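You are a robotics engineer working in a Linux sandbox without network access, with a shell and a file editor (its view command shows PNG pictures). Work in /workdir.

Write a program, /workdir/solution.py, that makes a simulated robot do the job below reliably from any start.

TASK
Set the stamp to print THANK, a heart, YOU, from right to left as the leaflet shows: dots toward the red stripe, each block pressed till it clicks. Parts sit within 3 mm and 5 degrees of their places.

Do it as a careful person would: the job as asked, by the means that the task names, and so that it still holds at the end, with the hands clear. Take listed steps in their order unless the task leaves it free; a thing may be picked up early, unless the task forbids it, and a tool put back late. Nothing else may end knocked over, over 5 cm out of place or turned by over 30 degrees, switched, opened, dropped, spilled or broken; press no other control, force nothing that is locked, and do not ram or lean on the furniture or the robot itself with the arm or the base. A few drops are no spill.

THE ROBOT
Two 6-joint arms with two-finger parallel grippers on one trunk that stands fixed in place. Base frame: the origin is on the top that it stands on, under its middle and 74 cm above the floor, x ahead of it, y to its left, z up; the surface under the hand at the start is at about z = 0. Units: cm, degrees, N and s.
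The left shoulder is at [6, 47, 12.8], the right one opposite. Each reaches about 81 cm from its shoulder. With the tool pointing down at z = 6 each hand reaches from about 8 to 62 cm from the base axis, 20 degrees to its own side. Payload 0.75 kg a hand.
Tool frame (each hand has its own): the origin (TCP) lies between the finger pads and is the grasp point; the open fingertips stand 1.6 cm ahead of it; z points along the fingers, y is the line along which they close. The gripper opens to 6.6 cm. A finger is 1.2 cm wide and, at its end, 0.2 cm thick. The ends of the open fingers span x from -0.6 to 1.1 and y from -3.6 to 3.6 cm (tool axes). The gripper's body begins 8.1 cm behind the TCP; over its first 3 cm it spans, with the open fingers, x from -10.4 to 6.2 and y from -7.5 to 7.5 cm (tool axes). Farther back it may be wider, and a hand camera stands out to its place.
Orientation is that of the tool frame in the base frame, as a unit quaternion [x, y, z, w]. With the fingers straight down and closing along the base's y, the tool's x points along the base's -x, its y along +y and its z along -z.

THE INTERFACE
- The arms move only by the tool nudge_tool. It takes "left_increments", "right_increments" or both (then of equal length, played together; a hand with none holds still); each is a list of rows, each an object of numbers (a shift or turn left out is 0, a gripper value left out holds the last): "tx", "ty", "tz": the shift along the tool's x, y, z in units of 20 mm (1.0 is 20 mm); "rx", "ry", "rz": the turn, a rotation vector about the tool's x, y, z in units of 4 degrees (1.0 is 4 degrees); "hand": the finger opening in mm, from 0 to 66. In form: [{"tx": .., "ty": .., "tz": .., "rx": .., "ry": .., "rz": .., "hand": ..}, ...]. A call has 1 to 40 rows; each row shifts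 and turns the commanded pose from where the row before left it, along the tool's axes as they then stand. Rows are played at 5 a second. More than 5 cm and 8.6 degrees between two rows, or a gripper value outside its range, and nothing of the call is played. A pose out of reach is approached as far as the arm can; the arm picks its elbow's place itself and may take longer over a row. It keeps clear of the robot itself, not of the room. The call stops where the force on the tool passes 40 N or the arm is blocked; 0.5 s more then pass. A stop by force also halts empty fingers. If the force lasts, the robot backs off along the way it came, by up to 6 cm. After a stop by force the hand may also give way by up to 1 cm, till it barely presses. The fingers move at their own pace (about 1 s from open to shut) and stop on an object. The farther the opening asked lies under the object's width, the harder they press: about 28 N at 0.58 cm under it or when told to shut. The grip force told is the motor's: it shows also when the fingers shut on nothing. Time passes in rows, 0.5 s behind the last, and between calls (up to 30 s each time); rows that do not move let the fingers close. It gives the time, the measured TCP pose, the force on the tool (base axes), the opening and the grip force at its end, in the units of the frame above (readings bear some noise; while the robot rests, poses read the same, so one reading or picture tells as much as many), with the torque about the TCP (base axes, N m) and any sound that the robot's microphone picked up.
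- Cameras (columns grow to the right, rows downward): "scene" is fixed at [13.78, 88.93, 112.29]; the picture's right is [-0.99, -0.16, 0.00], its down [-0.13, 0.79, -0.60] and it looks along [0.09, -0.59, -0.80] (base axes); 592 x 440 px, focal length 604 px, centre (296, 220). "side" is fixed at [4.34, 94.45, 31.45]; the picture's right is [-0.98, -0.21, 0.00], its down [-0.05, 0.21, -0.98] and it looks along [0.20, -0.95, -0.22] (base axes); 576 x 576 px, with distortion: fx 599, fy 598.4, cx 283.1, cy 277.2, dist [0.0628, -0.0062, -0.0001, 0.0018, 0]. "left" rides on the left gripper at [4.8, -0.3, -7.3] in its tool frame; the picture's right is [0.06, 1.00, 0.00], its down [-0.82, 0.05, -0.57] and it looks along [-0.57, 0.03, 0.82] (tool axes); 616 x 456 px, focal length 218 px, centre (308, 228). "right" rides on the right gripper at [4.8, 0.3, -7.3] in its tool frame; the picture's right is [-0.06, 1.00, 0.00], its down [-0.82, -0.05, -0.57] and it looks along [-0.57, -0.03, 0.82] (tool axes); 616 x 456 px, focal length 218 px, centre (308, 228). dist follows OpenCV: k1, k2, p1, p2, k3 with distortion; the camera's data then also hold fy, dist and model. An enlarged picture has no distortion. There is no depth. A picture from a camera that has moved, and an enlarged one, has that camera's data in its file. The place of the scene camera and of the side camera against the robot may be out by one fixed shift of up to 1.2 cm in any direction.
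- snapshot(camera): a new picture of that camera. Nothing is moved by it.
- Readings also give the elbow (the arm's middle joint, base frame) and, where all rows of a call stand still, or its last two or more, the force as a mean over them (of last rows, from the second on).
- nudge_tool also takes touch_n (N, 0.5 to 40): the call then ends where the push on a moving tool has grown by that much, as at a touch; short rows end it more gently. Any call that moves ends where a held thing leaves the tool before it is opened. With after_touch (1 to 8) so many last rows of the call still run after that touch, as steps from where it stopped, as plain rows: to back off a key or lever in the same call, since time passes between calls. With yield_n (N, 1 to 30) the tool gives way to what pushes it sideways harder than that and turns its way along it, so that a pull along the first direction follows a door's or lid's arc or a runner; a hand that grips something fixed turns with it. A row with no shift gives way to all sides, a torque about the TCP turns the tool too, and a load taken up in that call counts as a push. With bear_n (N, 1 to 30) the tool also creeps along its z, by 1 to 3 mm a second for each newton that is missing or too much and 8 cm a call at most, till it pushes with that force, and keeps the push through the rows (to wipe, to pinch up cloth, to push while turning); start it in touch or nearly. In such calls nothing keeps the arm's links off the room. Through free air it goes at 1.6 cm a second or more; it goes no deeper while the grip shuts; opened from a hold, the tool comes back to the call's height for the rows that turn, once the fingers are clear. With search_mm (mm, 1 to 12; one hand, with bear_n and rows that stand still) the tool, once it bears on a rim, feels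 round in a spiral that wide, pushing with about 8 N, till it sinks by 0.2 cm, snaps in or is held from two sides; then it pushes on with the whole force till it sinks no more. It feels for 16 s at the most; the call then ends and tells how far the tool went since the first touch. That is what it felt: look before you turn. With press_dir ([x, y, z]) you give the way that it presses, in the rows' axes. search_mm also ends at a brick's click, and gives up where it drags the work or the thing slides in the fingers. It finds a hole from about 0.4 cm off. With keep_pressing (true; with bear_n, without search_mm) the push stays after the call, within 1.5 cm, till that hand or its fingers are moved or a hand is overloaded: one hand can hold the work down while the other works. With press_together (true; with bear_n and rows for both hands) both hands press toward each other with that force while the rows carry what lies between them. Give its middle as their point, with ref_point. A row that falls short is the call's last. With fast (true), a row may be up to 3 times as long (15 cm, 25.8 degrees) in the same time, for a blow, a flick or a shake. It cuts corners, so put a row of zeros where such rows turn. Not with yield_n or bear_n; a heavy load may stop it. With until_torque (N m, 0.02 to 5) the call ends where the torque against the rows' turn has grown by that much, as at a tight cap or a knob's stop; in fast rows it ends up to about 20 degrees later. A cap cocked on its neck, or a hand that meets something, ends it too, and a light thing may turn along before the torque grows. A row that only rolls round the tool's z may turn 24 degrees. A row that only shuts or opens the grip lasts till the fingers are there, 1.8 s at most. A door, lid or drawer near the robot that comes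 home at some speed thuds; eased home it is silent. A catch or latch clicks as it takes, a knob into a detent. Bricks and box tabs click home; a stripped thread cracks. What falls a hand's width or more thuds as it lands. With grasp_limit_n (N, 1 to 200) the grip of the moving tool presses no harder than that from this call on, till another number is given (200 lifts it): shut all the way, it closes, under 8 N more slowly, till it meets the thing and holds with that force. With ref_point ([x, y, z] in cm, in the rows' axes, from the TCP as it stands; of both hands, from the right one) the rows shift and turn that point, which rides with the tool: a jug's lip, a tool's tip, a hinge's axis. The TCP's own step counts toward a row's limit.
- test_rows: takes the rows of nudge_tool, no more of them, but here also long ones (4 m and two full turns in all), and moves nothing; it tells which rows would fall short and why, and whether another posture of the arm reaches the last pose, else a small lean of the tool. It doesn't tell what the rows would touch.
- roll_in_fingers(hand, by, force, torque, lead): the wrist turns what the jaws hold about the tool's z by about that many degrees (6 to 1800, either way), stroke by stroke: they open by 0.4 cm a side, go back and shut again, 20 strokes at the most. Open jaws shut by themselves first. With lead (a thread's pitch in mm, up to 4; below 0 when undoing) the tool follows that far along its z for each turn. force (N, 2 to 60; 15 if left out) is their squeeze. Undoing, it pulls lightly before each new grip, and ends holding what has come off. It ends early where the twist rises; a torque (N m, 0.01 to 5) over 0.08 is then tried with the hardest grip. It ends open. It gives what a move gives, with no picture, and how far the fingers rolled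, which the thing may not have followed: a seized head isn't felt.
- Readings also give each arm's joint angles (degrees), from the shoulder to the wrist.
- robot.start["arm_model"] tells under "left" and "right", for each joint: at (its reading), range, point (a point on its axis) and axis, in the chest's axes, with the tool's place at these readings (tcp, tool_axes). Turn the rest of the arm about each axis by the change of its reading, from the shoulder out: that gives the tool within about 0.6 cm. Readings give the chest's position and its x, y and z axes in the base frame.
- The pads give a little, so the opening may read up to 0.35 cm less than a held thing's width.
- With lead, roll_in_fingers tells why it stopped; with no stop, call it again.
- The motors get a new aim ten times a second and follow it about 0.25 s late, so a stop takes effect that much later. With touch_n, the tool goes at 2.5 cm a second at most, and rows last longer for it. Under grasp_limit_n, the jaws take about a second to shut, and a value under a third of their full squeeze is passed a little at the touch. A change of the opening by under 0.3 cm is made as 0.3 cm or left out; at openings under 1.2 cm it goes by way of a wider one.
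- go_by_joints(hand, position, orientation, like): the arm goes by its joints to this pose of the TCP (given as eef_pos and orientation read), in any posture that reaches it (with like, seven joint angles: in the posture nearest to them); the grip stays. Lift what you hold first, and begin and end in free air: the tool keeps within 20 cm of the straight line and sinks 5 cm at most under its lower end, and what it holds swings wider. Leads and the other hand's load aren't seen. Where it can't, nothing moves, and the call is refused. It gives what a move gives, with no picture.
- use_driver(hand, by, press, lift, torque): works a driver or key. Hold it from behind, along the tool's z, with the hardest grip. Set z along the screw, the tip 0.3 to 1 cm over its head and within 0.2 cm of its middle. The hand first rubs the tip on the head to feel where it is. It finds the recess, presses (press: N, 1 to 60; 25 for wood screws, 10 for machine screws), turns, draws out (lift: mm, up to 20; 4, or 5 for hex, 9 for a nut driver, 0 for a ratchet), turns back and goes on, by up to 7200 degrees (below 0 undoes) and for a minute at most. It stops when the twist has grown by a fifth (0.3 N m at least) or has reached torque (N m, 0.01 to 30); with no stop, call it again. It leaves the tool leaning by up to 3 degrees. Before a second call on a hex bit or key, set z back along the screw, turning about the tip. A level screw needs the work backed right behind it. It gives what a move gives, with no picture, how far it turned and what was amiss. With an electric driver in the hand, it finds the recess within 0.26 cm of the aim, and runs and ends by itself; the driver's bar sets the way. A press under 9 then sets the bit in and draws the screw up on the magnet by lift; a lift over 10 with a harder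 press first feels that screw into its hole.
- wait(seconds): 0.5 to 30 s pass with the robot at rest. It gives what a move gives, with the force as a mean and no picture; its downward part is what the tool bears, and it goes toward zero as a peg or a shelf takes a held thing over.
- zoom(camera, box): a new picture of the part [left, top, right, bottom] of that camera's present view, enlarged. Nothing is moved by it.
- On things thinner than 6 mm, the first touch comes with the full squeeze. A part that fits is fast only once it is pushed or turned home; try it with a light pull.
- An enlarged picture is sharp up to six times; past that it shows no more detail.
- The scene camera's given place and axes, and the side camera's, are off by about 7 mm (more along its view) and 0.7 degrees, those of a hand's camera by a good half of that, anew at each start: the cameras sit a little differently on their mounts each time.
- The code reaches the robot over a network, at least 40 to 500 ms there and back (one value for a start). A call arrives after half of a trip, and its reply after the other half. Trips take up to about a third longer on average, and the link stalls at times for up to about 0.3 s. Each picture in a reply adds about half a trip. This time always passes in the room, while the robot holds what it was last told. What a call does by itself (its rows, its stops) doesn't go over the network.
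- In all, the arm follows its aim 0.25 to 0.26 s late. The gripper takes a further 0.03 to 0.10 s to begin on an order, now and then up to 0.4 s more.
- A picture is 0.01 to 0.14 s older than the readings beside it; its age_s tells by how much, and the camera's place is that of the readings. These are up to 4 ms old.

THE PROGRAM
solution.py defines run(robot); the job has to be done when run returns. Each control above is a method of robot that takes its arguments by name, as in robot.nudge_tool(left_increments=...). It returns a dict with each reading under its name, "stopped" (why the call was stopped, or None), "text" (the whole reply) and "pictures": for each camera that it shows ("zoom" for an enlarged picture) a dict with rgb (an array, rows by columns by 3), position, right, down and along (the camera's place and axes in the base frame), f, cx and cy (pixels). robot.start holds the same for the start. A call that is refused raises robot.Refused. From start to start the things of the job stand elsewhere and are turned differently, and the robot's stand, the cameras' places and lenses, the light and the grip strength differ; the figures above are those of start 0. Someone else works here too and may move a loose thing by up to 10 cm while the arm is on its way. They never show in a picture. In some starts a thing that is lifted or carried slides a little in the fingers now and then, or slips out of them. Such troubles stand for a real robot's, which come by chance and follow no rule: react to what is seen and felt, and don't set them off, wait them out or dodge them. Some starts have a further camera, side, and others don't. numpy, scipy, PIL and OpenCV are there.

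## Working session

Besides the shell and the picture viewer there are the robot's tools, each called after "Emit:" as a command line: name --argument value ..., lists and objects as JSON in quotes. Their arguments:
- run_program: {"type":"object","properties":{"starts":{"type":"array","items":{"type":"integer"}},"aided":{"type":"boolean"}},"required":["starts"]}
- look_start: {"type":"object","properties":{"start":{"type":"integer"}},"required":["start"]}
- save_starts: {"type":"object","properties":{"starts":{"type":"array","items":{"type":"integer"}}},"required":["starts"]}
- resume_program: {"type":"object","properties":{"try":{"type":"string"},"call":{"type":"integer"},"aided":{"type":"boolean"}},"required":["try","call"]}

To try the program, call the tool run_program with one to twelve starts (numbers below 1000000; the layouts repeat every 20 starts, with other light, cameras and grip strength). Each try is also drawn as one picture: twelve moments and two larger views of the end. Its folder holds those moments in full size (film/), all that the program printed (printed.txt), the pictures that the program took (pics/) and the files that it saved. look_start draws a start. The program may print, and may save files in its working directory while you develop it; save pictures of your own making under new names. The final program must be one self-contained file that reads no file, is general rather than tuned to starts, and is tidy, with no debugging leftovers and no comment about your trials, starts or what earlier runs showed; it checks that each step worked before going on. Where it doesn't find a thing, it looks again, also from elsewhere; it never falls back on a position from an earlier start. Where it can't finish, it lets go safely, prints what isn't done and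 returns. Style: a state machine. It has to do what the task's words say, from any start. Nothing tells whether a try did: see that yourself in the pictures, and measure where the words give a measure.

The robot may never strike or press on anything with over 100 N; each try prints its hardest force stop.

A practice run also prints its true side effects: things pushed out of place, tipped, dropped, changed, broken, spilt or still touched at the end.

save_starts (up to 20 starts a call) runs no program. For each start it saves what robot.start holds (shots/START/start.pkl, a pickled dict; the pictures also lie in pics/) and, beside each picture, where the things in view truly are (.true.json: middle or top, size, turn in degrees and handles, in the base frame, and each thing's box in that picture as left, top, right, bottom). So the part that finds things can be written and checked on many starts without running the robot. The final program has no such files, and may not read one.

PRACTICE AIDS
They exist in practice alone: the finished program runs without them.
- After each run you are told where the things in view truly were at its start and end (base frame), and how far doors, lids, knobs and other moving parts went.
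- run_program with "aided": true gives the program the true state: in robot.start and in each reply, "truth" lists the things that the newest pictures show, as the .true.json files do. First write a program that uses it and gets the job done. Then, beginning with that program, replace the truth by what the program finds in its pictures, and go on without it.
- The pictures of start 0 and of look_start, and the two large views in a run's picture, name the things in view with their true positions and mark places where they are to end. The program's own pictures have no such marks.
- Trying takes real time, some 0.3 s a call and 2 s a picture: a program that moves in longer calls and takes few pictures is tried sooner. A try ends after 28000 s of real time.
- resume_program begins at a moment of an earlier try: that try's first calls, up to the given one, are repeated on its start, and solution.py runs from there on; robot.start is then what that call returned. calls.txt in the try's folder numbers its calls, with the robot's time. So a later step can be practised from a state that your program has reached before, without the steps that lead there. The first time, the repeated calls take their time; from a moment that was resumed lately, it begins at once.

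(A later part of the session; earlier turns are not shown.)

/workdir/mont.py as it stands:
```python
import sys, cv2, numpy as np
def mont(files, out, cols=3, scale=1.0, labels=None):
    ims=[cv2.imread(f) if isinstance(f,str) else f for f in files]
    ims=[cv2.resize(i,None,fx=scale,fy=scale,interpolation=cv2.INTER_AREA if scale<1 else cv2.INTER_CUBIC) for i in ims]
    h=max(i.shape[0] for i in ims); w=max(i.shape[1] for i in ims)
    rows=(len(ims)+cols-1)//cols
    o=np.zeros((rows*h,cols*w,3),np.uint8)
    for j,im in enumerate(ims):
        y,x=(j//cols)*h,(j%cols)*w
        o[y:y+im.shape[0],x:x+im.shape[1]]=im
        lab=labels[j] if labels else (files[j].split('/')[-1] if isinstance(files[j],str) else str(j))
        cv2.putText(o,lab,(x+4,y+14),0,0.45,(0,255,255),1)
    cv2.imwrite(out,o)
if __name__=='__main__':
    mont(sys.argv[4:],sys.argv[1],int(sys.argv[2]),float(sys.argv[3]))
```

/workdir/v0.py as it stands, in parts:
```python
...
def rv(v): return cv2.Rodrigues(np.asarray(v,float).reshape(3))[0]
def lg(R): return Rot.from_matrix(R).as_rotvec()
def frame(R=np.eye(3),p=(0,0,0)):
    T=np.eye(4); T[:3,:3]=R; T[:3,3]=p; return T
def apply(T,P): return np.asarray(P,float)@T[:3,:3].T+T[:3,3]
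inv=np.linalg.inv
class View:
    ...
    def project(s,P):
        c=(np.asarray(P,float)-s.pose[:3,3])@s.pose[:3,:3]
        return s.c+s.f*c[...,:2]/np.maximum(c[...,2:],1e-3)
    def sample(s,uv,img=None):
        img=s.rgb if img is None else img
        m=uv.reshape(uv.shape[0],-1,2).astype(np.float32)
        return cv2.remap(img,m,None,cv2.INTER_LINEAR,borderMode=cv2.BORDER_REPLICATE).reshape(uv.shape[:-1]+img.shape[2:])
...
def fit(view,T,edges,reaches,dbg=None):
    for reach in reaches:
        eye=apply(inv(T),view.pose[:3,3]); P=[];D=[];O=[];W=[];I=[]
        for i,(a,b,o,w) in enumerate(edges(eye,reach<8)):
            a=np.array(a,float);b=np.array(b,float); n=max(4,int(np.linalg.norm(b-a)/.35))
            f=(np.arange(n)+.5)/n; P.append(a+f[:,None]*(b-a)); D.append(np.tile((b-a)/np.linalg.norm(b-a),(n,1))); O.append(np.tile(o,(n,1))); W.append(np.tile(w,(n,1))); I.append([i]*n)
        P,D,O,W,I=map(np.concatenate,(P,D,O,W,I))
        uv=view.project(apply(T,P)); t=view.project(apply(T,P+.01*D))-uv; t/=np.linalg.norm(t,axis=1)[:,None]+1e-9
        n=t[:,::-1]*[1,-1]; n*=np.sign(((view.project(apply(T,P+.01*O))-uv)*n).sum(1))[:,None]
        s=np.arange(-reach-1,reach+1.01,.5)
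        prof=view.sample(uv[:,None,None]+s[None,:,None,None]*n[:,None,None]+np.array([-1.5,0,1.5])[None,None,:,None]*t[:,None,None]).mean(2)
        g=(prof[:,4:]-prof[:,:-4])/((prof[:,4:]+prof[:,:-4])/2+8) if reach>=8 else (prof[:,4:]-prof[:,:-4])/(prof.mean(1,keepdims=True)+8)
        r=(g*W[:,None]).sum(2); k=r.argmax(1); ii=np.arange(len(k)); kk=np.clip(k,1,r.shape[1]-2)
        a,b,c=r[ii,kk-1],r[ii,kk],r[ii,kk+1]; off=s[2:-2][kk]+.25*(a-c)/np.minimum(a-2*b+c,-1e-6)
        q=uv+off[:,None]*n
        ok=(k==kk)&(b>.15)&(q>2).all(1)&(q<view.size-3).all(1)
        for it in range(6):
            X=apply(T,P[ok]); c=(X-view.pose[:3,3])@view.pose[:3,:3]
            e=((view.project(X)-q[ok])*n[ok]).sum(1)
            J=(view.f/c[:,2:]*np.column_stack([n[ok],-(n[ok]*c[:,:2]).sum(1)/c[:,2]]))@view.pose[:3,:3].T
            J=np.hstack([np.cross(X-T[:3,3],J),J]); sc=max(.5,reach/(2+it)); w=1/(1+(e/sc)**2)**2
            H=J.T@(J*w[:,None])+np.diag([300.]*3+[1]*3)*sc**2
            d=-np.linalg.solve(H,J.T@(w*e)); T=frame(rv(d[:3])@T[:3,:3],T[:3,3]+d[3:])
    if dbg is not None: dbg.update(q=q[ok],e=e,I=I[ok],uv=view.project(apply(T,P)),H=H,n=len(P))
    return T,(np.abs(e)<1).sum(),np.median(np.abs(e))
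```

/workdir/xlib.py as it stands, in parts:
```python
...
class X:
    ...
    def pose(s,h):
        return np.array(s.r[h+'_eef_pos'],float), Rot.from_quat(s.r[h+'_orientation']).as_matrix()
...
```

View /workdir/v/h3.jpg

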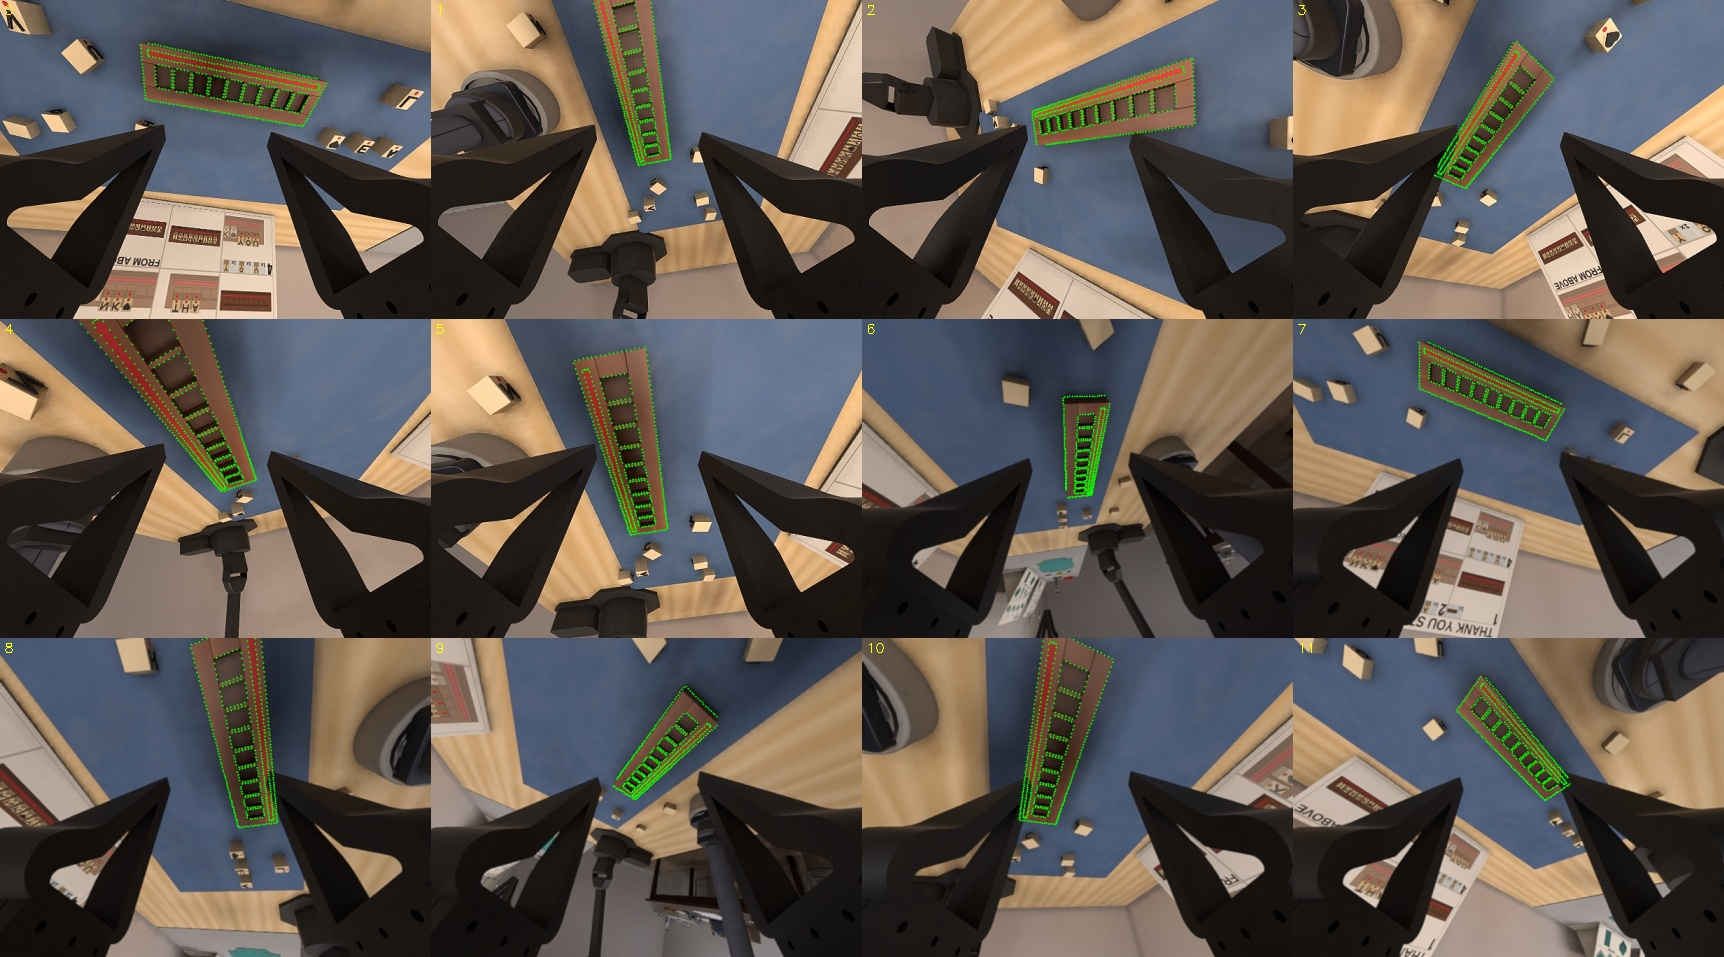

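```bash
cd /workdir; cat > /tmp/d.py <<'E'
import sys; sys.path.insert(0,'/workdir')
from v0 import *; import pickle
from scipy.optimize import least_squares
np.set_printoptions(precision=2,suppress=True,linewidth=170)
out=pickle.load(open('/tmp/poses.pkl','rb'))
def axes(m,q):
    T=np.eye(4);A=[];P=[]
    for j in(0,1,3,4,5,6):
        a=np.array(m['axis'][j]);p=np.array(m['point'][j])+[0,0,12.8]
        A.append(T[:3,:3]@a);P.append(apply(T,p)); R=rv(a*np.radians(q[j]-m['at'][j])); T=T@frame(R,p-R@p)
    return np.array(A),np.array(P),T@frame(np.array(m['tool_axes']).T,np.array(m['tcp'])+[0,0,12.8])
for st in out:
  S=pickle.load(open(f'runs/004_start{st}/log.pkl','rb'))['start']
  for h in('left','right'):
    rs=[r for r in out[st] if r['hand']==h and r['n']>300]
    for r in rs:
        r['A'],r['P'],F=axes(S['arm_model'][h],r['r'][h+'_joint angles'])
        r['tool']=frame(Rot.from_quat(r['r'][h+'_orientation']).as_matrix(),r['r'][h+'_eef_pos'])
        # gravity torque: masses at the upper arm, forearm, hand
        A,P=r['A'],r['P']; z=r['tool'][:3,2]
        ms=[(.8,P[1]*.3+P[2]*.7,1),(.32,P[2]*.5+P[3]*.5,2),(.41,P[3]*.3+P[4]*.7,3),(.12,P[4]+z*4,4),(.55,apply(r['tool'],[-1.5,0,-9]),5)]
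        r['tau']=np.array([sum(m*np.cross(c-P[j],[0,0,-9.81])@A[j]/100 for m,c,k in ms if k>=j) for j in range(6)])
    print(st,h,'mount',np.mean([(inv(r['tool'])@r['read'])[:3,3] for r in rs],0))
    def res(x,mode):
        o=[]
        for r in rs:
            d=np.radians(x[:6]+x[12:18]*r['tau']*(mode>0)+x[18:24]*np.tanh(r['tau']/.02)*(mode>1)); T=np.eye(4)
            for j in range(6):
                R=rv(r['A'][j]*d[j]); T=T@frame(R,r['P'][j]-R@r['P'][j])
            C=T@r['read']@frame(rv(np.radians(x[6:9])),x[9:12]); 
            tip=inv(r['read'])@r['tool']
            o.append(np.r_[np.degrees(lg(r['true'][:3,:3]@C[:3,:3].T))*.3,(r['true']@tip-C@tip)[:3,3]])
        return np.r_[np.ravel(o),x[:6]*.02,x[6:9]*.5,x[9:12]*.05,x[12:]*.03]
    r0=res(np.zeros(24),0)[:-24].reshape(-1,6); print('  raw rms',np.sqrt((r0**2).mean(0))/[.3,.3,.3,1,1,1])
    for mode in(0,1,2):
        s=least_squares(res,np.zeros(24),args=(mode,),loss='soft_l1',f_scale=.1); e=s.fun[:-24].reshape(-1,6)
        print('  ',mode,'rms',np.sqrt((e**2).mean(0))/[.3,.3,.3,1,1,1],'off',s.x[:6],'cam',s.x[6:12],*(['\n       flex',s.x[12:18],'lash',s.x[18:]] if mode else []))
E
python3 /tmp/d.py
```

```text
9 left mount [ 4.78 -0.3  -7.38]
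  raw rms [0.77 2.42 2.41 0.22 0.32 0.28]
   0 rms [0.22 0.9  0.07 0.2  0.06 0.11] off [-0.85 -0.53  0.93  2.36 -0.65  1.53] cam [ 0.47  0.06  0.04 -0.05 -0.19 -0.18]
   1 rms [0.25 0.86 0.07 0.2  0.06 0.11] off [-0.85 -1.05  0.61  2.36 -0.64  1.54] cam [ 0.5   0.05  0.03 -0.05 -0.21 -0.13] 
       flex [0.   0.06 0.09 0.48 0.18 0.88] lash [0. 0. 0. 0. 0. 0.]
   2 rms [0.25 0.85 0.07 0.2  0.06 0.11] off [-0.85 -0.75  0.42  2.36 -0.63  1.54] cam [ 0.49  0.05  0.03 -0.05 -0.21 -0.11] 
       flex [ 0.    0.07  0.1   0.35  0.23 -0.3 ] lash [ 0.   -0.33  0.19  0.04  0.01  0.11]
9 right mount [ 4.78  0.29 -7.34]
  raw rms [0.38 2.6  2.51 0.84 0.66 0.58]
   0 rms [0.3  1.84 0.11 0.29 0.34 0.27] off [-0.92 -0.4   0.72  1.53  0.2   1.5 ] cam [ 0.76  0.19  0.11 -0.26  0.62  0.85]
   1 rms [0.33 1.77 0.07 0.29 0.34 0.26] off [-0.9  -0.6  -0.29  1.5   0.16  1.52] cam [ 0.78  0.19  0.11 -0.26  0.63  0.86] 
       flex [ 0.    0.03  0.32  0.26 -0.03  5.26] lash [0. 0. 0. 0. 0. 0.]
   2 rms [0.35 1.74 0.07 0.29 0.34 0.26] off [-0.89 -0.45 -0.3   1.49  0.15  1.53] cam [ 0.82  0.18  0.11 -0.26  0.63  0.86] 
       flex [0.   0.03 0.36 0.33 0.03 0.42] lash [-0.   -0.2  -0.13  0.   -0.01  0.39]
3 left mount [ 4.76 -0.29 -7.42]
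  raw rms [1.84 3.45 2.17 0.47 0.29 0.74]
   0 rms [0.28 1.29 0.13 0.33 0.06 0.11] off [ 1.2   1.04 -0.7  -3.56  0.16  3.42] cam [ 0.19 -0.11 -0.08 -0.07  0.04  0.25]
   1 rms [0.26 1.32 0.11 0.32 0.06 0.09] off [ 1.2   1.17 -3.89 -3.61  0.08  3.43] cam [ 0.2  -0.11 -0.08 -0.07  0.08  0.17] 
       flex [ 0.   -0.01  0.98 -0.97 -0.9  -0.4 ] lash [0. 0. 0. 0. 0. 0.]
   2 rms [0.26 1.32 0.11 0.32 0.06 0.09] off [ 1.2   0.82 -2.89 -3.61  0.09  3.43] cam [ 0.21 -0.11 -0.08 -0.07  0.08  0.17] 
       flex [-0.   -0.01  1.03 -1.   -0.73  0.14] lash [ 0.    0.36 -1.18 -0.   -0.03 -0.06]
3 right mount [ 4.77  0.29 -7.36]
  raw rms [2.65 6.12 3.82 0.63 0.44 0.61]
   0 rms [0.35 1.16 0.1  0.38 0.1  0.17] off [ 1.98  1.57 -0.92 -6.47  0.03 -1.35] cam [ 0.25  0.12  0.08 -0.14 -0.24 -0.43]
   1 rms [0.34 1.19 0.09 0.38 0.09 0.16] off [ 1.98  1.97 -1.88 -6.48 -0.02 -1.35] cam [ 0.27  0.13  0.08 -0.15 -0.22 -0.49] 
       flex [ 0.   -0.05  0.3  -0.9  -0.74  0.54] lash [0. 0. 0. 0. 0. 0.]
   2 rms [0.33 1.19 0.09 0.38 0.09 0.16] off [ 1.98  1.37 -1.2  -6.49 -0.01 -1.34] cam [ 0.3   0.13  0.08 -0.15 -0.22 -0.49] 
       flex [-0.   -0.05  0.25 -1.08 -0.15  0.07] lash [ 0.    0.6  -0.52  0.   -0.07  0.09]
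13 left mount [ 4.78 -0.29 -7.38]
  raw rms [1.29 1.35 1.49 0.55 0.41 0.48]
   0 rms [0.22 0.95 0.07 0.23 0.07 0.1 ] off [-0.52  0.34 -0.53 -0.29  1.55  1.09] cam [ 0.19 -0.28 -0.14 -0.04  0.04  0.59]
   1 rms [0.22 0.94 0.07 0.24 0.06 0.1 ] off [-0.53  0.84 -0.13 -0.28  1.56  1.07] cam [ 0.2  -0.29 -0.14 -0.04  0.03  0.57] 
       flex [ 0.   -0.07 -0.14 -0.48  0.66  0.35] lash [0. 0. 0. 0. 0. 0.]
   2 rms [0.22 0.94 0.07 0.23 0.06 0.1 ] off [-0.53  0.58 -0.06 -0.28  1.57  1.07] cam [ 0.2  -0.29 -0.14 -0.04  0.03  0.57] 
       flex [-0.   -0.06 -0.15 -0.53  0.86 -0.42] lash [ 0.    0.26 -0.03  0.   -0.03  0.07]
13 right mount [ 4.77  0.29 -7.34]
  raw rms [3.07 2.57 3.02 0.54 0.38 0.45]
   0 rms [0.47 1.2  0.4  0.24 0.14 0.31] off [-0.64 -1.4   1.78  3.57 -2.21  2.24] cam [-0.11 -0.17 -0.1  -0.12 -0.19  0.43]
   1 rms [0.49 1.03 0.32 0.25 0.14 0.25] off [-0.65 -3.    1.55  3.56 -2.12  2.28] cam [-0.05 -0.14 -0.09 -0.1  -0.27  0.57] 
       flex [ 0.    0.2   0.07  1.57 -0.02  7.1 ] lash [0. 0. 0. 0. 0. 0.]
   2 rms [0.49 1.   0.32 0.24 0.14 0.25] off [-0.67 -2.15  0.92  3.62 -2.13  2.3 ] cam [-0.01 -0.18 -0.11 -0.11 -0.28  0.57] 
       flex [0.   0.2  0.13 2.61 0.06 0.73] lash [ 0.   -0.91  0.4  -0.17 -0.02  0.46]
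```

```bash
cd /workdir; cat > /tmp/e.py <<'E'
exec(open('/tmp/d.py').read().split("    def res(x,mode)")[0].replace("print(st,h,'mount'","(st,h,'mount'")+'''
    def cam(r,d,x):
        T=np.eye(4)
        for j in range(6):
            R=rv(r['A'][j]*d[j]); T=T@frame(R,r['P'][j]-R@r['P'][j])
        return T@r['read']@frame(rv(np.radians(x[:3])),x[3:6])
    N=len(rs); H=[t for t in S['truth'] if 'holder' in t['name']][0]['centre']; T0=frame(rv([0,0,-np.pi/2]),[H[0],H[1],3])
    def res(x):
        o=[]
        for i,r in enumerate(rs):
            d=x[:6]+x[12+6*i:18+6*i]
            C=cam(r,np.radians(d),x[6:12]); Ta=r['read']@inv(r['true'])@T0; Tp=r['read']@inv(C)@T0
            e=np.r_[lg(Tp[:3,:3]@Ta[:3,:3].T),Tp[:3,3]-Ta[:3,3]]
            o.append(np.linalg.cholesky(r['H']).T@e/1.5); o.append(x[12+6*i:18+6*i]/[.3,.3,.3,.6,.6,.6])
        return np.concatenate(o)
    s=least_squares(res,np.zeros(12+6*N),max_nfev=6); d=s.x[12:].reshape(-1,6)
    print(st,h,'off',s.x[:6],'cam',s.x[6:12],'std',d.std(0),'chi',np.sqrt((s.fun.reshape(N,12)[:,:6]**2).mean()))
    k=out.setdefault('k',[]) if 0 else None
    qs=np.array([np.array(r['r'][h+'_joint angles'])[[0,1,3,4,5,6]] for r in rs]); tau=np.array([r['tau'] for r in rs])
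    ALL.append((st,h,d,qs,tau))
'''.join(['','']) if 0 else '')
E
cat > /tmp/e.py <<'E'
src=open('/tmp/d.py').read().split("    def res(x,mode)")[0].replace("print(st,h,'mount'","(st,h,'mount'")
ALL=[]
exec(src+'''
    def cam(r,d,x):
        T=np.eye(4)
        for j in range(6):
            R=rv(r['A'][j]*d[j]); T=T@frame(R,r['P'][j]-R@r['P'][j])
        return T@r['read']@frame(rv(np.radians(x[:3])),x[3:6])
    N=len(rs); H=[t for t in S['truth'] if 'holder' in t['name']][0]['centre']; T0=frame(rv([0,0,-np.pi/2]),[H[0],H[1],3])
    def one(i,g,dd):
        r=rs[i]; C=cam(r,np.radians(g[:6]+dd),g[6:12]); Ta=r['read']@inv(r['true'])@T0; Tp=r['read']@inv(C)@T0
        e=np.r_[lg(Tp[:3,:3]@Ta[:3,:3].T),Tp[:3,3]-Ta[:3,3]]
        return np.r_[np.linalg.cholesky(r['H']).T@e/1.5,dd/[.3,.3,.3,.6,.6,.6]]
    def res(x): return np.concatenate([one(i,x[:12],x[12+6*i:18+6*i]) for i in range(N)])
    sp=np.zeros((12*N,12+6*N)); sp[:,:12]=1
    for i in range(N): sp[12*i:12*i+12,12+6*i:18+6*i]=1
    from scipy.optimize._numdiff import approx_derivative
    s=least_squares(res,np.zeros(12+6*N),jac=lambda x: approx_derivative(res,x,method='2-point',abs_step=1e-4,sparsity=sp).toarray(),max_nfev=15); d=s.x[12:].reshape(-1,6)
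    print(st,h,'off',s.x[:6],'cam',s.x[6:12],'std',d.std(0),'chi',np.sqrt((s.fun.reshape(N,12)[:,:6]**2).mean()))
    qs=np.array([np.array(r['r'][h+'_joint angles'])[[0,1,3,4,5,6]] for r in rs]); tau=np.array([r['tau'] for r in rs])
    ALL.append((st,h,d,qs,tau))
''')
pickle.dump(ALL,open('/tmp/all.pkl','wb'))
img=np.full((6*200,12*160,3),255,np.uint8)
for a,(st,h,d,qs,tau) in enumerate(ALL):
    dq=np.vstack([np.zeros(6),np.diff(qs,axis=0)])
    for j in range(6):
        for b,xx in enumerate((tau[:,j] if j else qs[:,j],qs[:,j])):
            x0=(2*j+b)*160;y0=a*200; cv2.rectangle(img,(x0,y0),(x0+159,y0+199),(0,0,0),1)
            u=(xx-xx.min())/(np.ptp(xx)+1e-9)*140+10
            for k in range(len(u)): cv2.circle(img,(int(x0+u[k]),int(y0+100-d[k,j]*50)),2,(0,0,255) if dq[k,j]>0 else (255,0,0),-1)
            cv2.putText(img,f'{st}{h[0]} j{j} {"tau q".split()[b]} {xx.min():.1f} {xx.max():.1f}',(x0+2,y0+12),0,.35,(0,0,0))
cv2.imwrite('v/a.png',img)
E
python3 /tmp/e.py
```

```text
9 left off [-0.92 -0.5   0.95  2.42 -0.73 -0.83] cam [ 0.51  1.38 -1.84 -0.3  -0.19 -0.23] std [0.09 0.06 0.06 0.18 0.1  0.07] chi 0.4639214279034895
9 right off [-1.   -0.33  1.63  1.55 -0.82 -2.92] cam [ 0.83 -2.24  3.63  0.15  0.94  0.36] std [0.33 0.54 0.16 0.48 0.34 0.23] chi 0.8159813716591524
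3 left off [ 1.12  1.12 -0.56 -3.51 -0.04  2.95] cam [ 0.24  0.13 -0.4  -0.17  0.11  0.11] std [0.17 0.07 0.05 0.25 0.15 0.18] chi 0.6491462665637376
3 right off [  1.88   1.81  -1.09  -6.33   0.11 -14.28] cam [ 0.13 -7.14 10.67  1.   -0.14 -0.51] std [0.13 0.09 0.1  0.17 0.15 0.18] chi 0.5853705007892275
13 left off [-0.52  0.39 -0.53 -0.31  1.5   3.79] cam [ 0.2  -1.87  2.09  0.12  0.02  0.54] std [0.14 0.07 0.06 0.18 0.12 0.15] chi 0.5414962755740526
13 right off [-0.58 -1.46  2.16  3.36 -2.62  4.31] cam [ 0.08  1.36 -1.52 -0.39 -0.11  0.25] std [0.14 0.27 0.15 0.43 0.28 0.24] chi 0.6743388974325445
```

View /workdir/v/a.png

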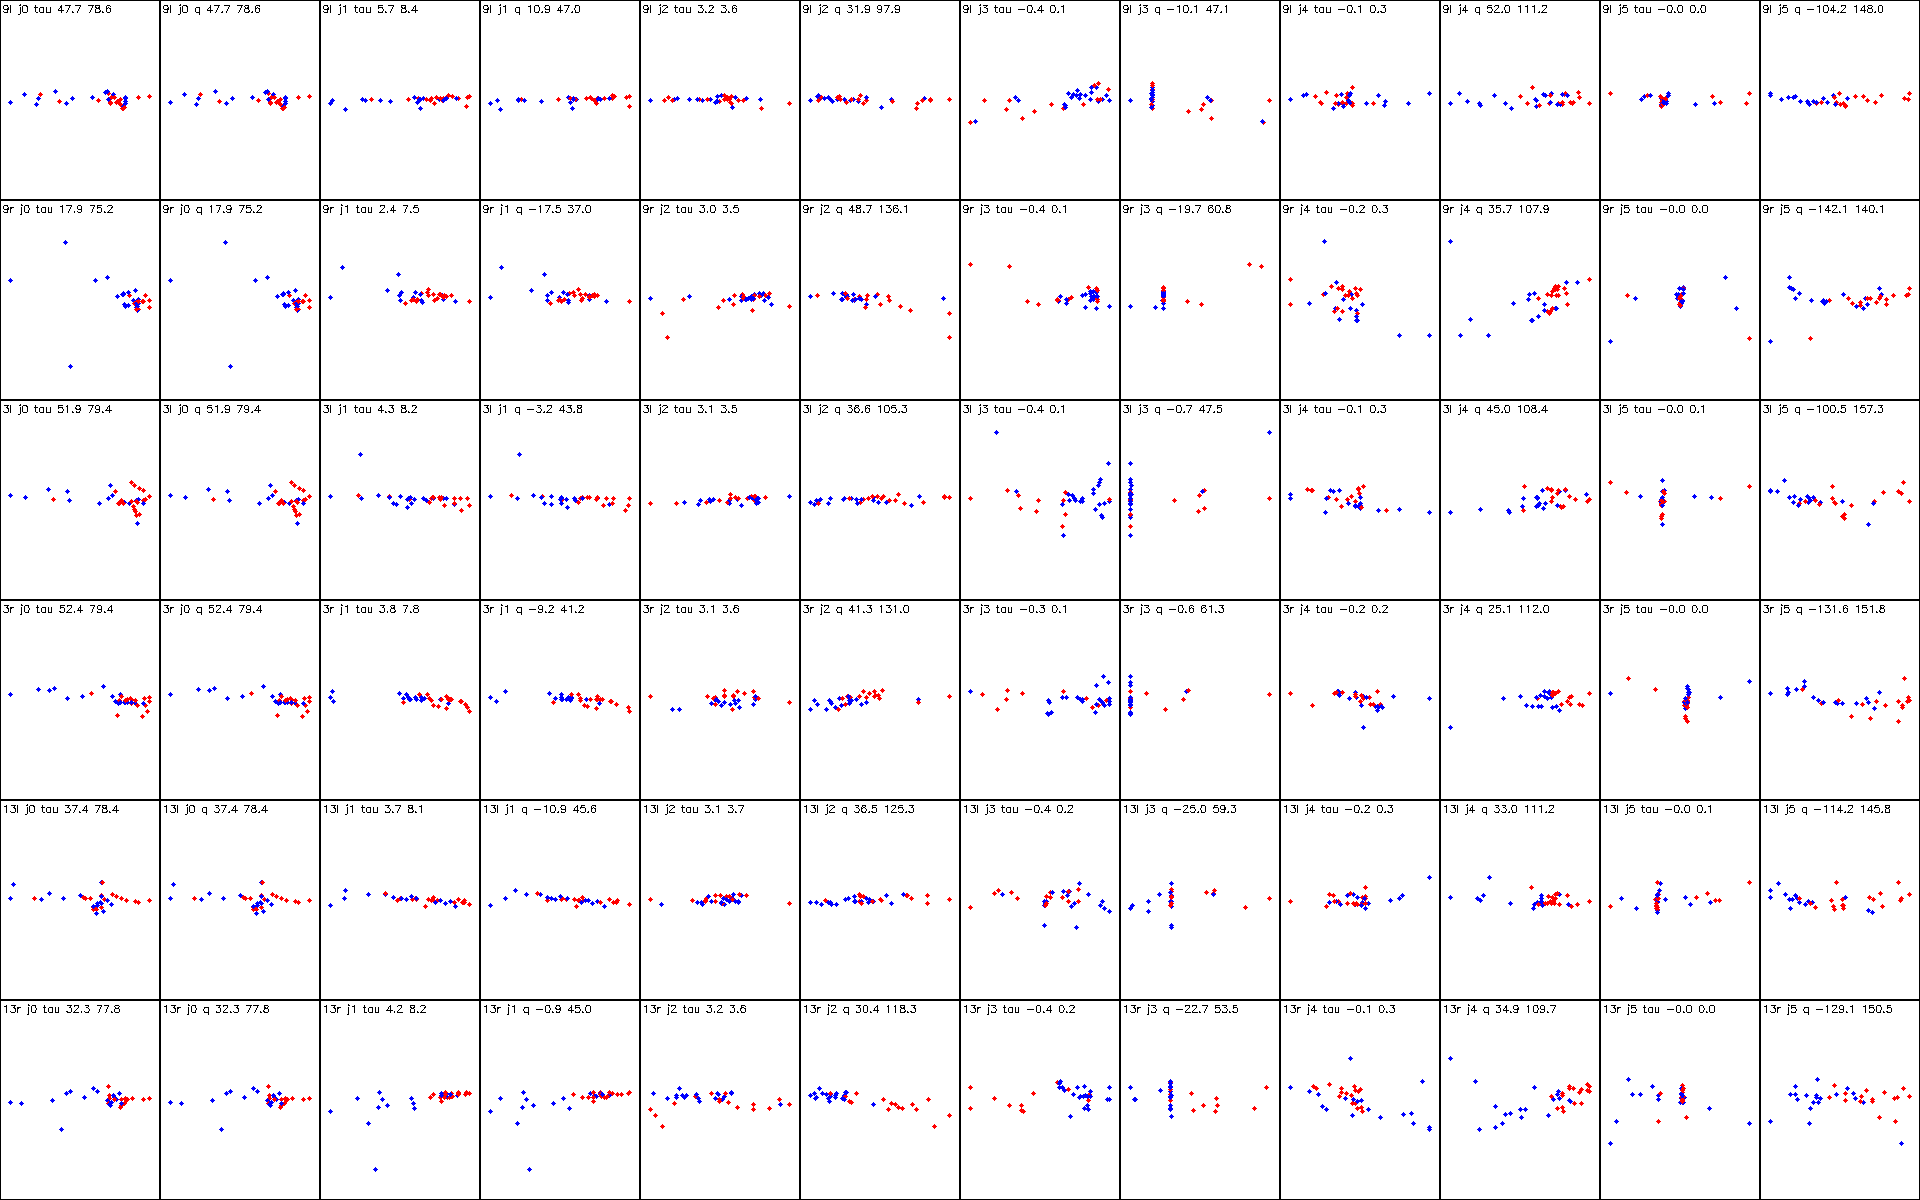

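```bash
cd /workdir; python3 - <<'E'
s=open('v0.py').read()
s=s.replace("dbg.update(q=q[ok],","dbg.update(P=P[ok],O=O[ok],nn=n[ok],W=W[ok],q=q[ok],")
open('v0.py','w').write(s)
E
cat > /tmp/f.py <<'E'
import sys; sys.path.insert(0,'/workdir')
from v0 import *; import pickle
np.set_printoptions(precision=3,suppress=True,linewidth=170)
out=pickle.load(open('/tmp/poses.pkl','rb'))
names='stripe_len stripe_out stripe_in stripe_z outer_long_top outer_end pocket_along pocket_across bottom_z f bias_sil bias_pocket k1 cx cy'.split()
for st in (9,3,13):
  D=pickle.load(open(f'runs/004_start{st}/log.pkl','rb'))
  H=[t for t in D['start']['truth'] if 'holder' in t['name']][0]['centre']; T0=frame(rv([0,0,-np.pi/2]),[H[0],H[1],3])
  for h in ('left','right'):
    HH=0;bb=0
    for e,r in zip([e for e in D['log'] if e['tag']=='holder'],out[st]):
        if r['hand']!=h: continue
        v=View(e['pic']); dbg={}; T,n,m=fit(v,v.pose@inv(r['true'])@T0,holder_edges,[2,2],dbg)
        P,O,n,I,e=dbg['P'],dbg['O'],dbg['nn'],dbg['I'],dbg['e']
        X=apply(T,P); c=(X-v.pose[:3,3])@v.pose[:3,:3]
        J=(v.f/c[:,2:]*np.column_stack([n,-(n*c[:,:2]).sum(1)/c[:,2]]))@v.pose[:3,:3].T
        Jo=((J@T[:3,:3])*O).sum(1); Jz=(J@T[:3,:3])[:,2]; xy=c[:,:2]/c[:,2:]
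        G=np.column_stack([Jo*np.isin(I,[2,3]),Jo*(I==0),Jo*(I==1),Jz*(I<4),Jo*np.isin(I,[4,6]),Jo*np.isin(I,[5,7]),Jo*(I>=8)*(O[:,0]!=0),Jo*(I>=8)*(O[:,1]!=0),Jz*(P[:,2]<0),v.f*(xy*n).sum(1),(I>=4)*(I<8),I>=8,v.f*(xy*n).sum(1)*(xy**2).sum(1),n[:,0],n[:,1]])
        J=np.hstack([np.cross(X-T[:3,3],J),J]); w=1/(1+(e/.4)**2)**2
        Pm=np.linalg.solve(J.T@(J*w[:,None]),(J*w[:,None]).T)
        G2=G-J@(Pm@G); e2=e-J@(Pm@e); HH=HH+G2.T@(G2*w[:,None]); bb=bb+G2.T@(w*e2)
    x=-np.linalg.solve(HH+np.eye(len(names))*.1,bb); print(st,h,x)
print(names)
E
python3 /tmp/f.py; python3 - <<'E'
import pickle,sys; sys.path.insert(0,'/workdir')
import mont
D=pickle.load(open('/workdir/runs/004_start3/log.pkl','rb'))
ims=[e['pic']['rgb'][:,:,::-1] for e in D['log'] if e['tag'].startswith('finger') and e['cam']=='left']
import numpy as np
mont.mont([(255*(i/255.)**.6).astype(np.uint8) for i in ims[:6]],'/workdir/v/m.jpg',2,1)
E
```

```text
9 left [-0.077 -0.003  0.002  0.061  0.011  0.012 -0.022 -0.028  0.207 -0.008 -0.132  0.244 -0.001 -0.336 -1.191]
9 right [-0.071 -0.003  0.004  0.07   0.005  0.007 -0.02  -0.022  0.186 -0.011 -0.062  0.136 -0.001  0.122 -1.752]
3 left [-0.052 -0.001  0.007  0.048  0.     0.006 -0.016 -0.019  0.165 -0.005 -0.035  0.101 -0.001 -0.362 -1.546]
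3 right [-0.058 -0.007 -0.003  0.05   0.02   0.024 -0.028 -0.033  0.094 -0.012 -0.238  0.37  -0.    -0.066 -2.532]
13 left [-0.07  -0.003 -0.001  0.055  0.007  0.01  -0.02  -0.026  0.15  -0.009 -0.071  0.214 -0.001 -0.377 -1.452]
13 right [-0.065 -0.004 -0.002  0.052  0.021  0.022 -0.031 -0.036  0.128 -0.009 -0.167  0.288 -0.001 -0.072 -2.113]
['stripe_len', 'stripe_out', 'stripe_in', 'stripe_z', 'outer_long_top', 'outer_end', 'pocket_along', 'pocket_across', 'bottom_z', 'f', 'bias_sil', 'bias_pocket', 'k1', 'cx', 'cy']
```

View /workdir/v/m.jpg

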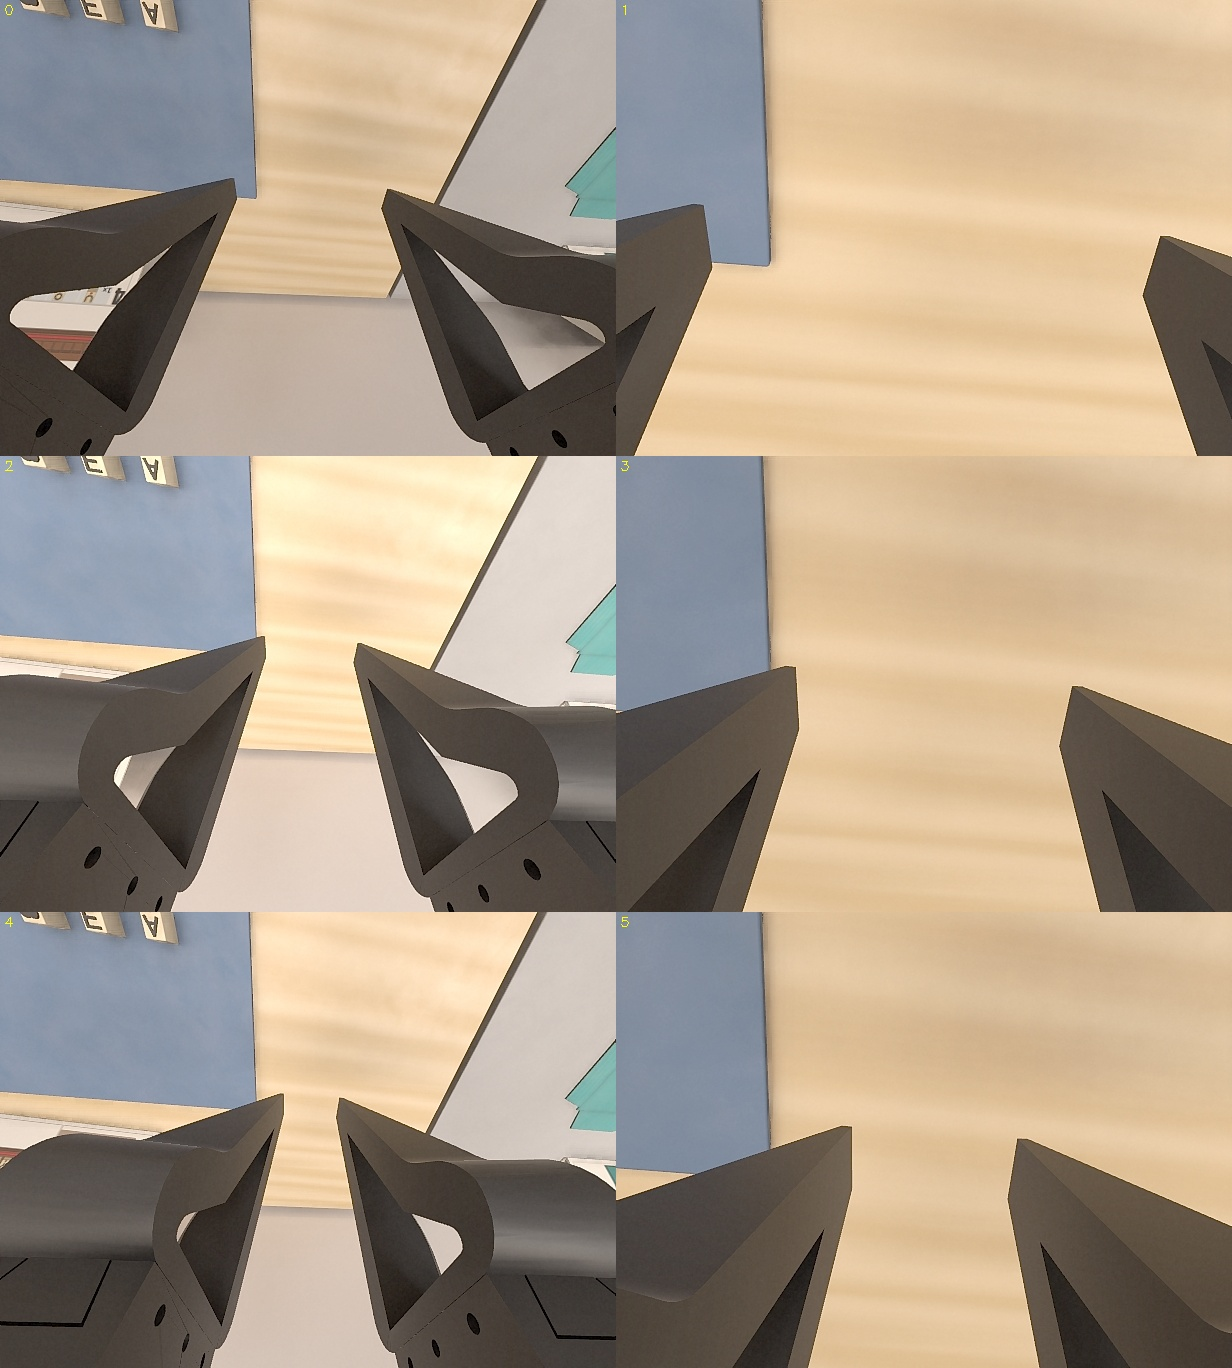

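```bash
cd /workdir; cat > /tmp/g.py <<'E'
import sys; sys.path.insert(0,'/workdir')
from v0 import *; import pickle
from scipy.optimize import least_squares
np.set_printoptions(precision=3,suppress=True,linewidth=170)
obs=[];ims=[]
for a,(st,h) in enumerate([(s,h) for s in(9,3,13) for h in('left','right')]):
  D=pickle.load(open(f'runs/004_start{st}/log.pkl','rb'))
  for e in D['log']:
    if e['tag']!='fingerzoom' or e['cam']!=h: continue
    w=e['read'][h+'_gripper_width']
    if w<1: continue
    v=View(e['pic']); tool=frame(Rot.from_quat(e['read'][h+'_orientation']).as_matrix(),e['read'][h+'_eef_pos'])
    M=inv(tool)@v.pose
    g=cv2.GaussianBlur(v.rgb.max(2),(0,0),.7); dark=(g<75).astype(np.uint8)
    n,lab=cv2.connectedComponents(dark)
    im=e['pic']['rgb'][:,:,::-1].copy()
    for side,col in((-1,3),(1,612)):
        k=np.bincount(lab[400:,col][lab[400:,col]>0]).argmax() if (lab[400:,col]>0).any() else None
        if k is None: continue
        m=(lab==k).astype(np.uint8); c=max(cv2.findContours(m,cv2.RETR_EXTERNAL,cv2.CHAIN_APPROX_NONE)[0],key=len)
        pl=cv2.approxPolyDP(c,1.5,True)[:,0]
        cv2.polylines(im,[pl],True,(0,255,0))
        pl=pl[np.argsort(pl[:,1])]
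        print(st,h,w,side,pl[:7].tolist())
        obs.append((a,M,w,side,c[:,0].astype(float),v))
    ims.append(im)
  print(M[:3].round(3).tolist())
pickle.dump(obs,open('/tmp/fobs.pkl','wb'))
E
python3 /tmp/g.py | cut -c1-140
```

```text
9 left 6.59 -1 [[92, 232], [79, 232], [0, 254], [101, 292], [0, 455], [36, 455]]
9 left 6.59 1 [[527, 257], [539, 258], [615, 287], [512, 312], [615, 455], [559, 455]]
9 left 4.0 -1 [[92, 0], [88, 0], [169, 237], [179, 238], [111, 254], [113, 256], [108, 256]]
9 left 4.0 1 [[443, 253], [458, 255], [433, 311], [615, 322], [615, 455], [468, 455]]
9 left 2.41 -1 [[86, 0], [90, 0], [222, 240], [232, 241], [118, 282], [111, 282], [109, 283]]
9 left 2.41 1 [[391, 250], [400, 250], [384, 311], [615, 352], [615, 455], [411, 455]]
[[0.06, -0.817, -0.574, 4.781], [0.998, 0.05, 0.035, -0.306], [0.0, -0.575, 0.818, -7.412]]
9 right 6.59 -1 [[79, 199], [68, 199], [0, 217], [96, 265], [0, 455], [29, 455]]
9 right 6.59 1 [[615, 443], [615, 447], [474, 455], [532, 455]]
9 right 4.0 -1 [[174, 194], [156, 196], [0, 244], [185, 263], [138, 454], [0, 455]]
9 right 4.0 1 [[210, 0], [278, 0], [372, 0], [349, 0], [380, 5], [375, 12], [376, 15]]
9 right 2.41 -1 [[232, 191], [221, 191], [241, 258], [0, 267], [0, 455], [205, 455]]
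9 right 2.41 1 [[410, 180], [427, 180], [615, 223], [407, 250], [443, 376], [444, 378], [387, 380]]
[[-0.059, -0.817, -0.574, 4.76], [0.998, -0.05, -0.032, 0.269], [-0.002, -0.575, 0.818, -7.349]]
3 left 6.6 -1 [[75, 204], [86, 205], [0, 221], [95, 261], [94, 270], [0, 455], [17, 455]]
3 left 6.6 1 [[545, 237], [553, 237], [615, 258], [527, 296], [615, 455], [581, 455]]
3 left 4.01 -1 [[153, 208], [167, 211], [178, 212], [153, 213], [155, 214], [149, 216], [0, 257]]
3 left 4.01 1 [[457, 231], [466, 231], [615, 289], [444, 292], [484, 454], [615, 455]]
3 left 2.41 -1 [[145, 0], [144, 24], [223, 215], [234, 215], [164, 235], [153, 236], [153, 236]]
3 left 2.41 1 [[402, 227], [415, 229], [392, 287], [615, 315], [615, 455], [424, 455]]
[[0.061, -0.817, -0.573, 4.77], [0.998, 0.051, 0.034, -0.309], [0.001, -0.574, 0.819, -7.415]]
3 right 6.6 -1 [[100, 267], [90, 267], [0, 304], [114, 323], [75, 454], [0, 455]]
3 right 6.6 1 [[545, 240], [533, 241], [615, 260], [526, 280], [525, 299], [582, 440], [584, 448]]
3 right 4.01 -1 [[183, 262], [175, 262], [194, 317], [0, 346], [0, 455], [164, 455]]
3 right 4.01 1 [[448, 245], [458, 245], [445, 253], [444, 274], [441, 278], [445, 281], [615, 303]]
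3 right 2.41 -1 [[236, 260], [226, 260], [243, 317], [0, 380], [0, 455], [220, 455]]
3 right 2.41 1 [[417, 0], [599, 0], [452, 0], [522, 0], [449, 0], [454, 0], [450, 2]]
[[-0.058, -0.817, -0.574, 4.751], [0.998, -0.046, -0.035, 0.265], [0.002, -0.575, 0.818, -7.378]]
13 left 6.59 -1 [[65, 204], [77, 205], [0, 219], [88, 271], [0, 455], [9, 455]]
13 left 6.59 1 [[556, 236], [567, 237], [615, 253], [537, 298], [615, 455], [592, 455]]
13 left 4.02 -1 [[161, 210], [173, 211], [0, 255], [178, 277], [121, 454], [0, 455]]
13 left 4.02 1 [[463, 231], [474, 231], [615, 285], [450, 293], [615, 455], [491, 455]]
13 left 2.42 -1 [[219, 214], [232, 215], [233, 282], [0, 287], [195, 435], [192, 438], [0, 455]]
13 left 2.42 1 [[406, 227], [420, 229], [396, 291], [615, 312], [615, 455], [428, 455]]
[[0.06, -0.816, -0.575, 4.801], [0.998, 0.048, 0.037, -0.289], [-0.002, -0.576, 0.818, -7.377]]
13 right 6.59 -1 [[80, 242], [70, 243], [82, 243], [0, 268], [95, 290], [97, 305], [0, 455]]
13 right 6.59 1 [[561, 218], [549, 219], [615, 232], [538, 283], [615, 455], [610, 455]]
13 right 4.02 -1 [[171, 238], [160, 239], [183, 298], [0, 303], [0, 455], [144, 455]]
13 right 4.02 1 [[457, 224], [468, 224], [491, 229], [485, 230], [455, 242], [452, 246], [615, 269]]
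13 right 2.42 -1 [[218, 236], [228, 237], [235, 300], [0, 334], [0, 455], [206, 455]]
13 right 2.42 1 [[417, 210], [422, 221], [410, 226], [399, 227], [416, 228], [445, 240], [464, 247]]
[[-0.06, -0.817, -0.574, 4.761], [0.998, -0.051, -0.033, 0.303], [-0.002, -0.574, 0.819, -7.326]]
```

```bash
cd /workdir; cat > /tmp/h.py <<'E'
import sys; sys.path.insert(0,'/workdir')
from v0 import *; import pickle
from scipy.optimize import least_squares
np.set_printoptions(precision=3,suppress=True,linewidth=170)
obs=pickle.load(open('/tmp/fobs.pkl','rb'))
M={o[0]:(o[1],o[5]) for o in obs}
# arm, width, side, A inner near, C outer near, B inner far, D far edge, E outer edge
data=[(0,6.59,-1,(92,232),(79,232),(101,292),(36,455),(0,254)),(0,6.59,1,(527,257),(539,258),(512,312),(559,455),(615,287)),(0,4.0,1,(443,253),(458,255),(433,311),(468,455),(615,322)),(0,2.41,1,(391,250),(400,250),(384,311),(411,455),(615,352)),
(1,6.59,-1,(79,199),(68,199),(96,265),(29,455),(0,217)),(1,4.0,-1,(174,194),(160,196),(185,263),(138,454),(0,244)),(1,2.41,-1,(232,191),(221,191),(241,258),(205,455),(0,267)),
(2,6.6,-1,(86,205),(75,204),(95,266),(17,455),(0,221)),(2,6.6,1,(545,237),(553,237),(527,296),(581,455),(615,258)),(2,4.01,1,(457,231),(466,231),(444,292),(484,454),(615,289)),(2,2.41,1,(402,227),(415,229),(392,287),(424,455),(615,315)),
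(3,6.6,-1,(100,267),(90,267),(114,323),(75,454),(0,304)),(3,4.01,-1,(183,262),(175,262),(194,317),(164,455),(0,346)),(3,2.41,-1,(236,260),(226,260),(243,317),(220,455),(0,380)),
(4,6.59,-1,(77,205),(65,204),(88,271),(9,455),(0,219)),(4,6.59,1,(556,236),(567,237),(537,298),(592,455),(615,253)),(4,4.02,-1,(173,211),(161,210),(178,277),(121,454),(0,255)),(4,4.02,1,(463,231),(474,231),(450,293),(491,455),(615,285)),(4,2.42,1,(406,227),(420,229),(396,291),(428,455),(615,312)),
(5,6.59,-1,(81,242),(70,243),(97,305),None,(0,268)),(5,6.59,1,(549,219),(561,218),(538,283),(610,455),(615,232)),(5,4.02,-1,(171,238),(160,239),(183,298),(144,455),(0,303)),(5,2.42,-1,(228,237),(218,236),(235,300),(206,455),(0,334))]
def res(x):
    xa,xb,y0,th,dx,dy,ex,ey=x[:8]; o=[]
    for a,w,s,A,C,B,D,E in data:
        v=M[a][1]; v.pose=M[a][0]@frame(rv(np.radians(x[8+6*a:11+6*a])),x[11+6*a:14+6*a]); y=w/2+y0
        p=v.project([[xa,s*y,1.6],[xa,s*(y+th),1.6],[xb,s*y,1.6],[xb-dx,s*(y+dy),.6],[xa+ex,s*(y+th+ey),.6]])
        def ld(q,a,b): d=(b-a)/np.linalg.norm(b-a); return (q[0]-a[0])*d[1]-(q[1]-a[1])*d[0]
        o+=list((p[:3]-[A,C,B]).ravel())+[ld(D,p[2],p[3]) if D else 0,ld(E,p[1],p[4])]
    return np.r_[o,(x[8:].reshape(-1,6)/[.25,.25,.25,.2,.2,.3]).ravel(),(xa+xb)/.02]
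s=least_squares(res,[.6,-.6,0,.2,.2,0,.2,.3]+[0]*36)
print('xa,xb,y0,th,dx,dy,ex,ey',s.x[:8]);print(s.x[8:].reshape(-1,6),np.sqrt((s.fun[:-37]**2).mean()))
# gripper outline from the side view of run 003
L=pickle.load(open('runs/003_start9/log.pkl','rb'))['log']; e=L[8]; v=View(e['pic']); r=e['read']
tool=frame(Rot.from_quat(r['right_orientation']).as_matrix(),r['right_eef_pos'])
k=40; gx,gz=np.meshgrid(np.arange(-13,10,1/k),np.arange(-25,4,1/k))
im=v.sample(v.project(apply(tool,np.stack([gx,0*gx,gz],-1))))[:,:,::-1]; im=(255*(im/255)**.6).astype(np.uint8).copy()
for x in range(-12,10,2): cv2.line(im,((x+13)*k,0),((x+13)*k,2000),(0,160,0)); cv2.putText(im,str(x),((x+13)*k,12),0,.4,(0,0,255))
for z in range(-24,4,2): cv2.line(im,(0,(z+25)*k),(2000,(z+25)*k),(0,160,0)); cv2.putText(im,str(z),(0,(z+25)*k),0,.4,(0,0,255))
cv2.imwrite('v/a.jpg',im); print(apply(inv(tool),v.pose[:3,3]))
E
python3 /tmp/h.py
```

```text
xa,xb,y0,th,dx,dy,ex,ey [ 0.508 -0.501 -0.006  0.159  0.352  0.1    0.21   0.422]
[[ 0.245  0.201  0.013 -0.065 -0.016  0.069]
 [ 0.066  0.049 -0.232 -0.217  0.586  1.064]
 [-0.205  0.436 -0.537 -0.158  0.189  0.501]
 [-0.073  0.098  0.09  -0.126 -0.216 -0.078]
 [-0.13   0.017 -0.53  -0.147  0.142  0.887]
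 [-0.056 -0.026 -0.383 -0.116  0.064  0.619]] 0.912627489101364
[ 0.924 33.697 -6.842]
```

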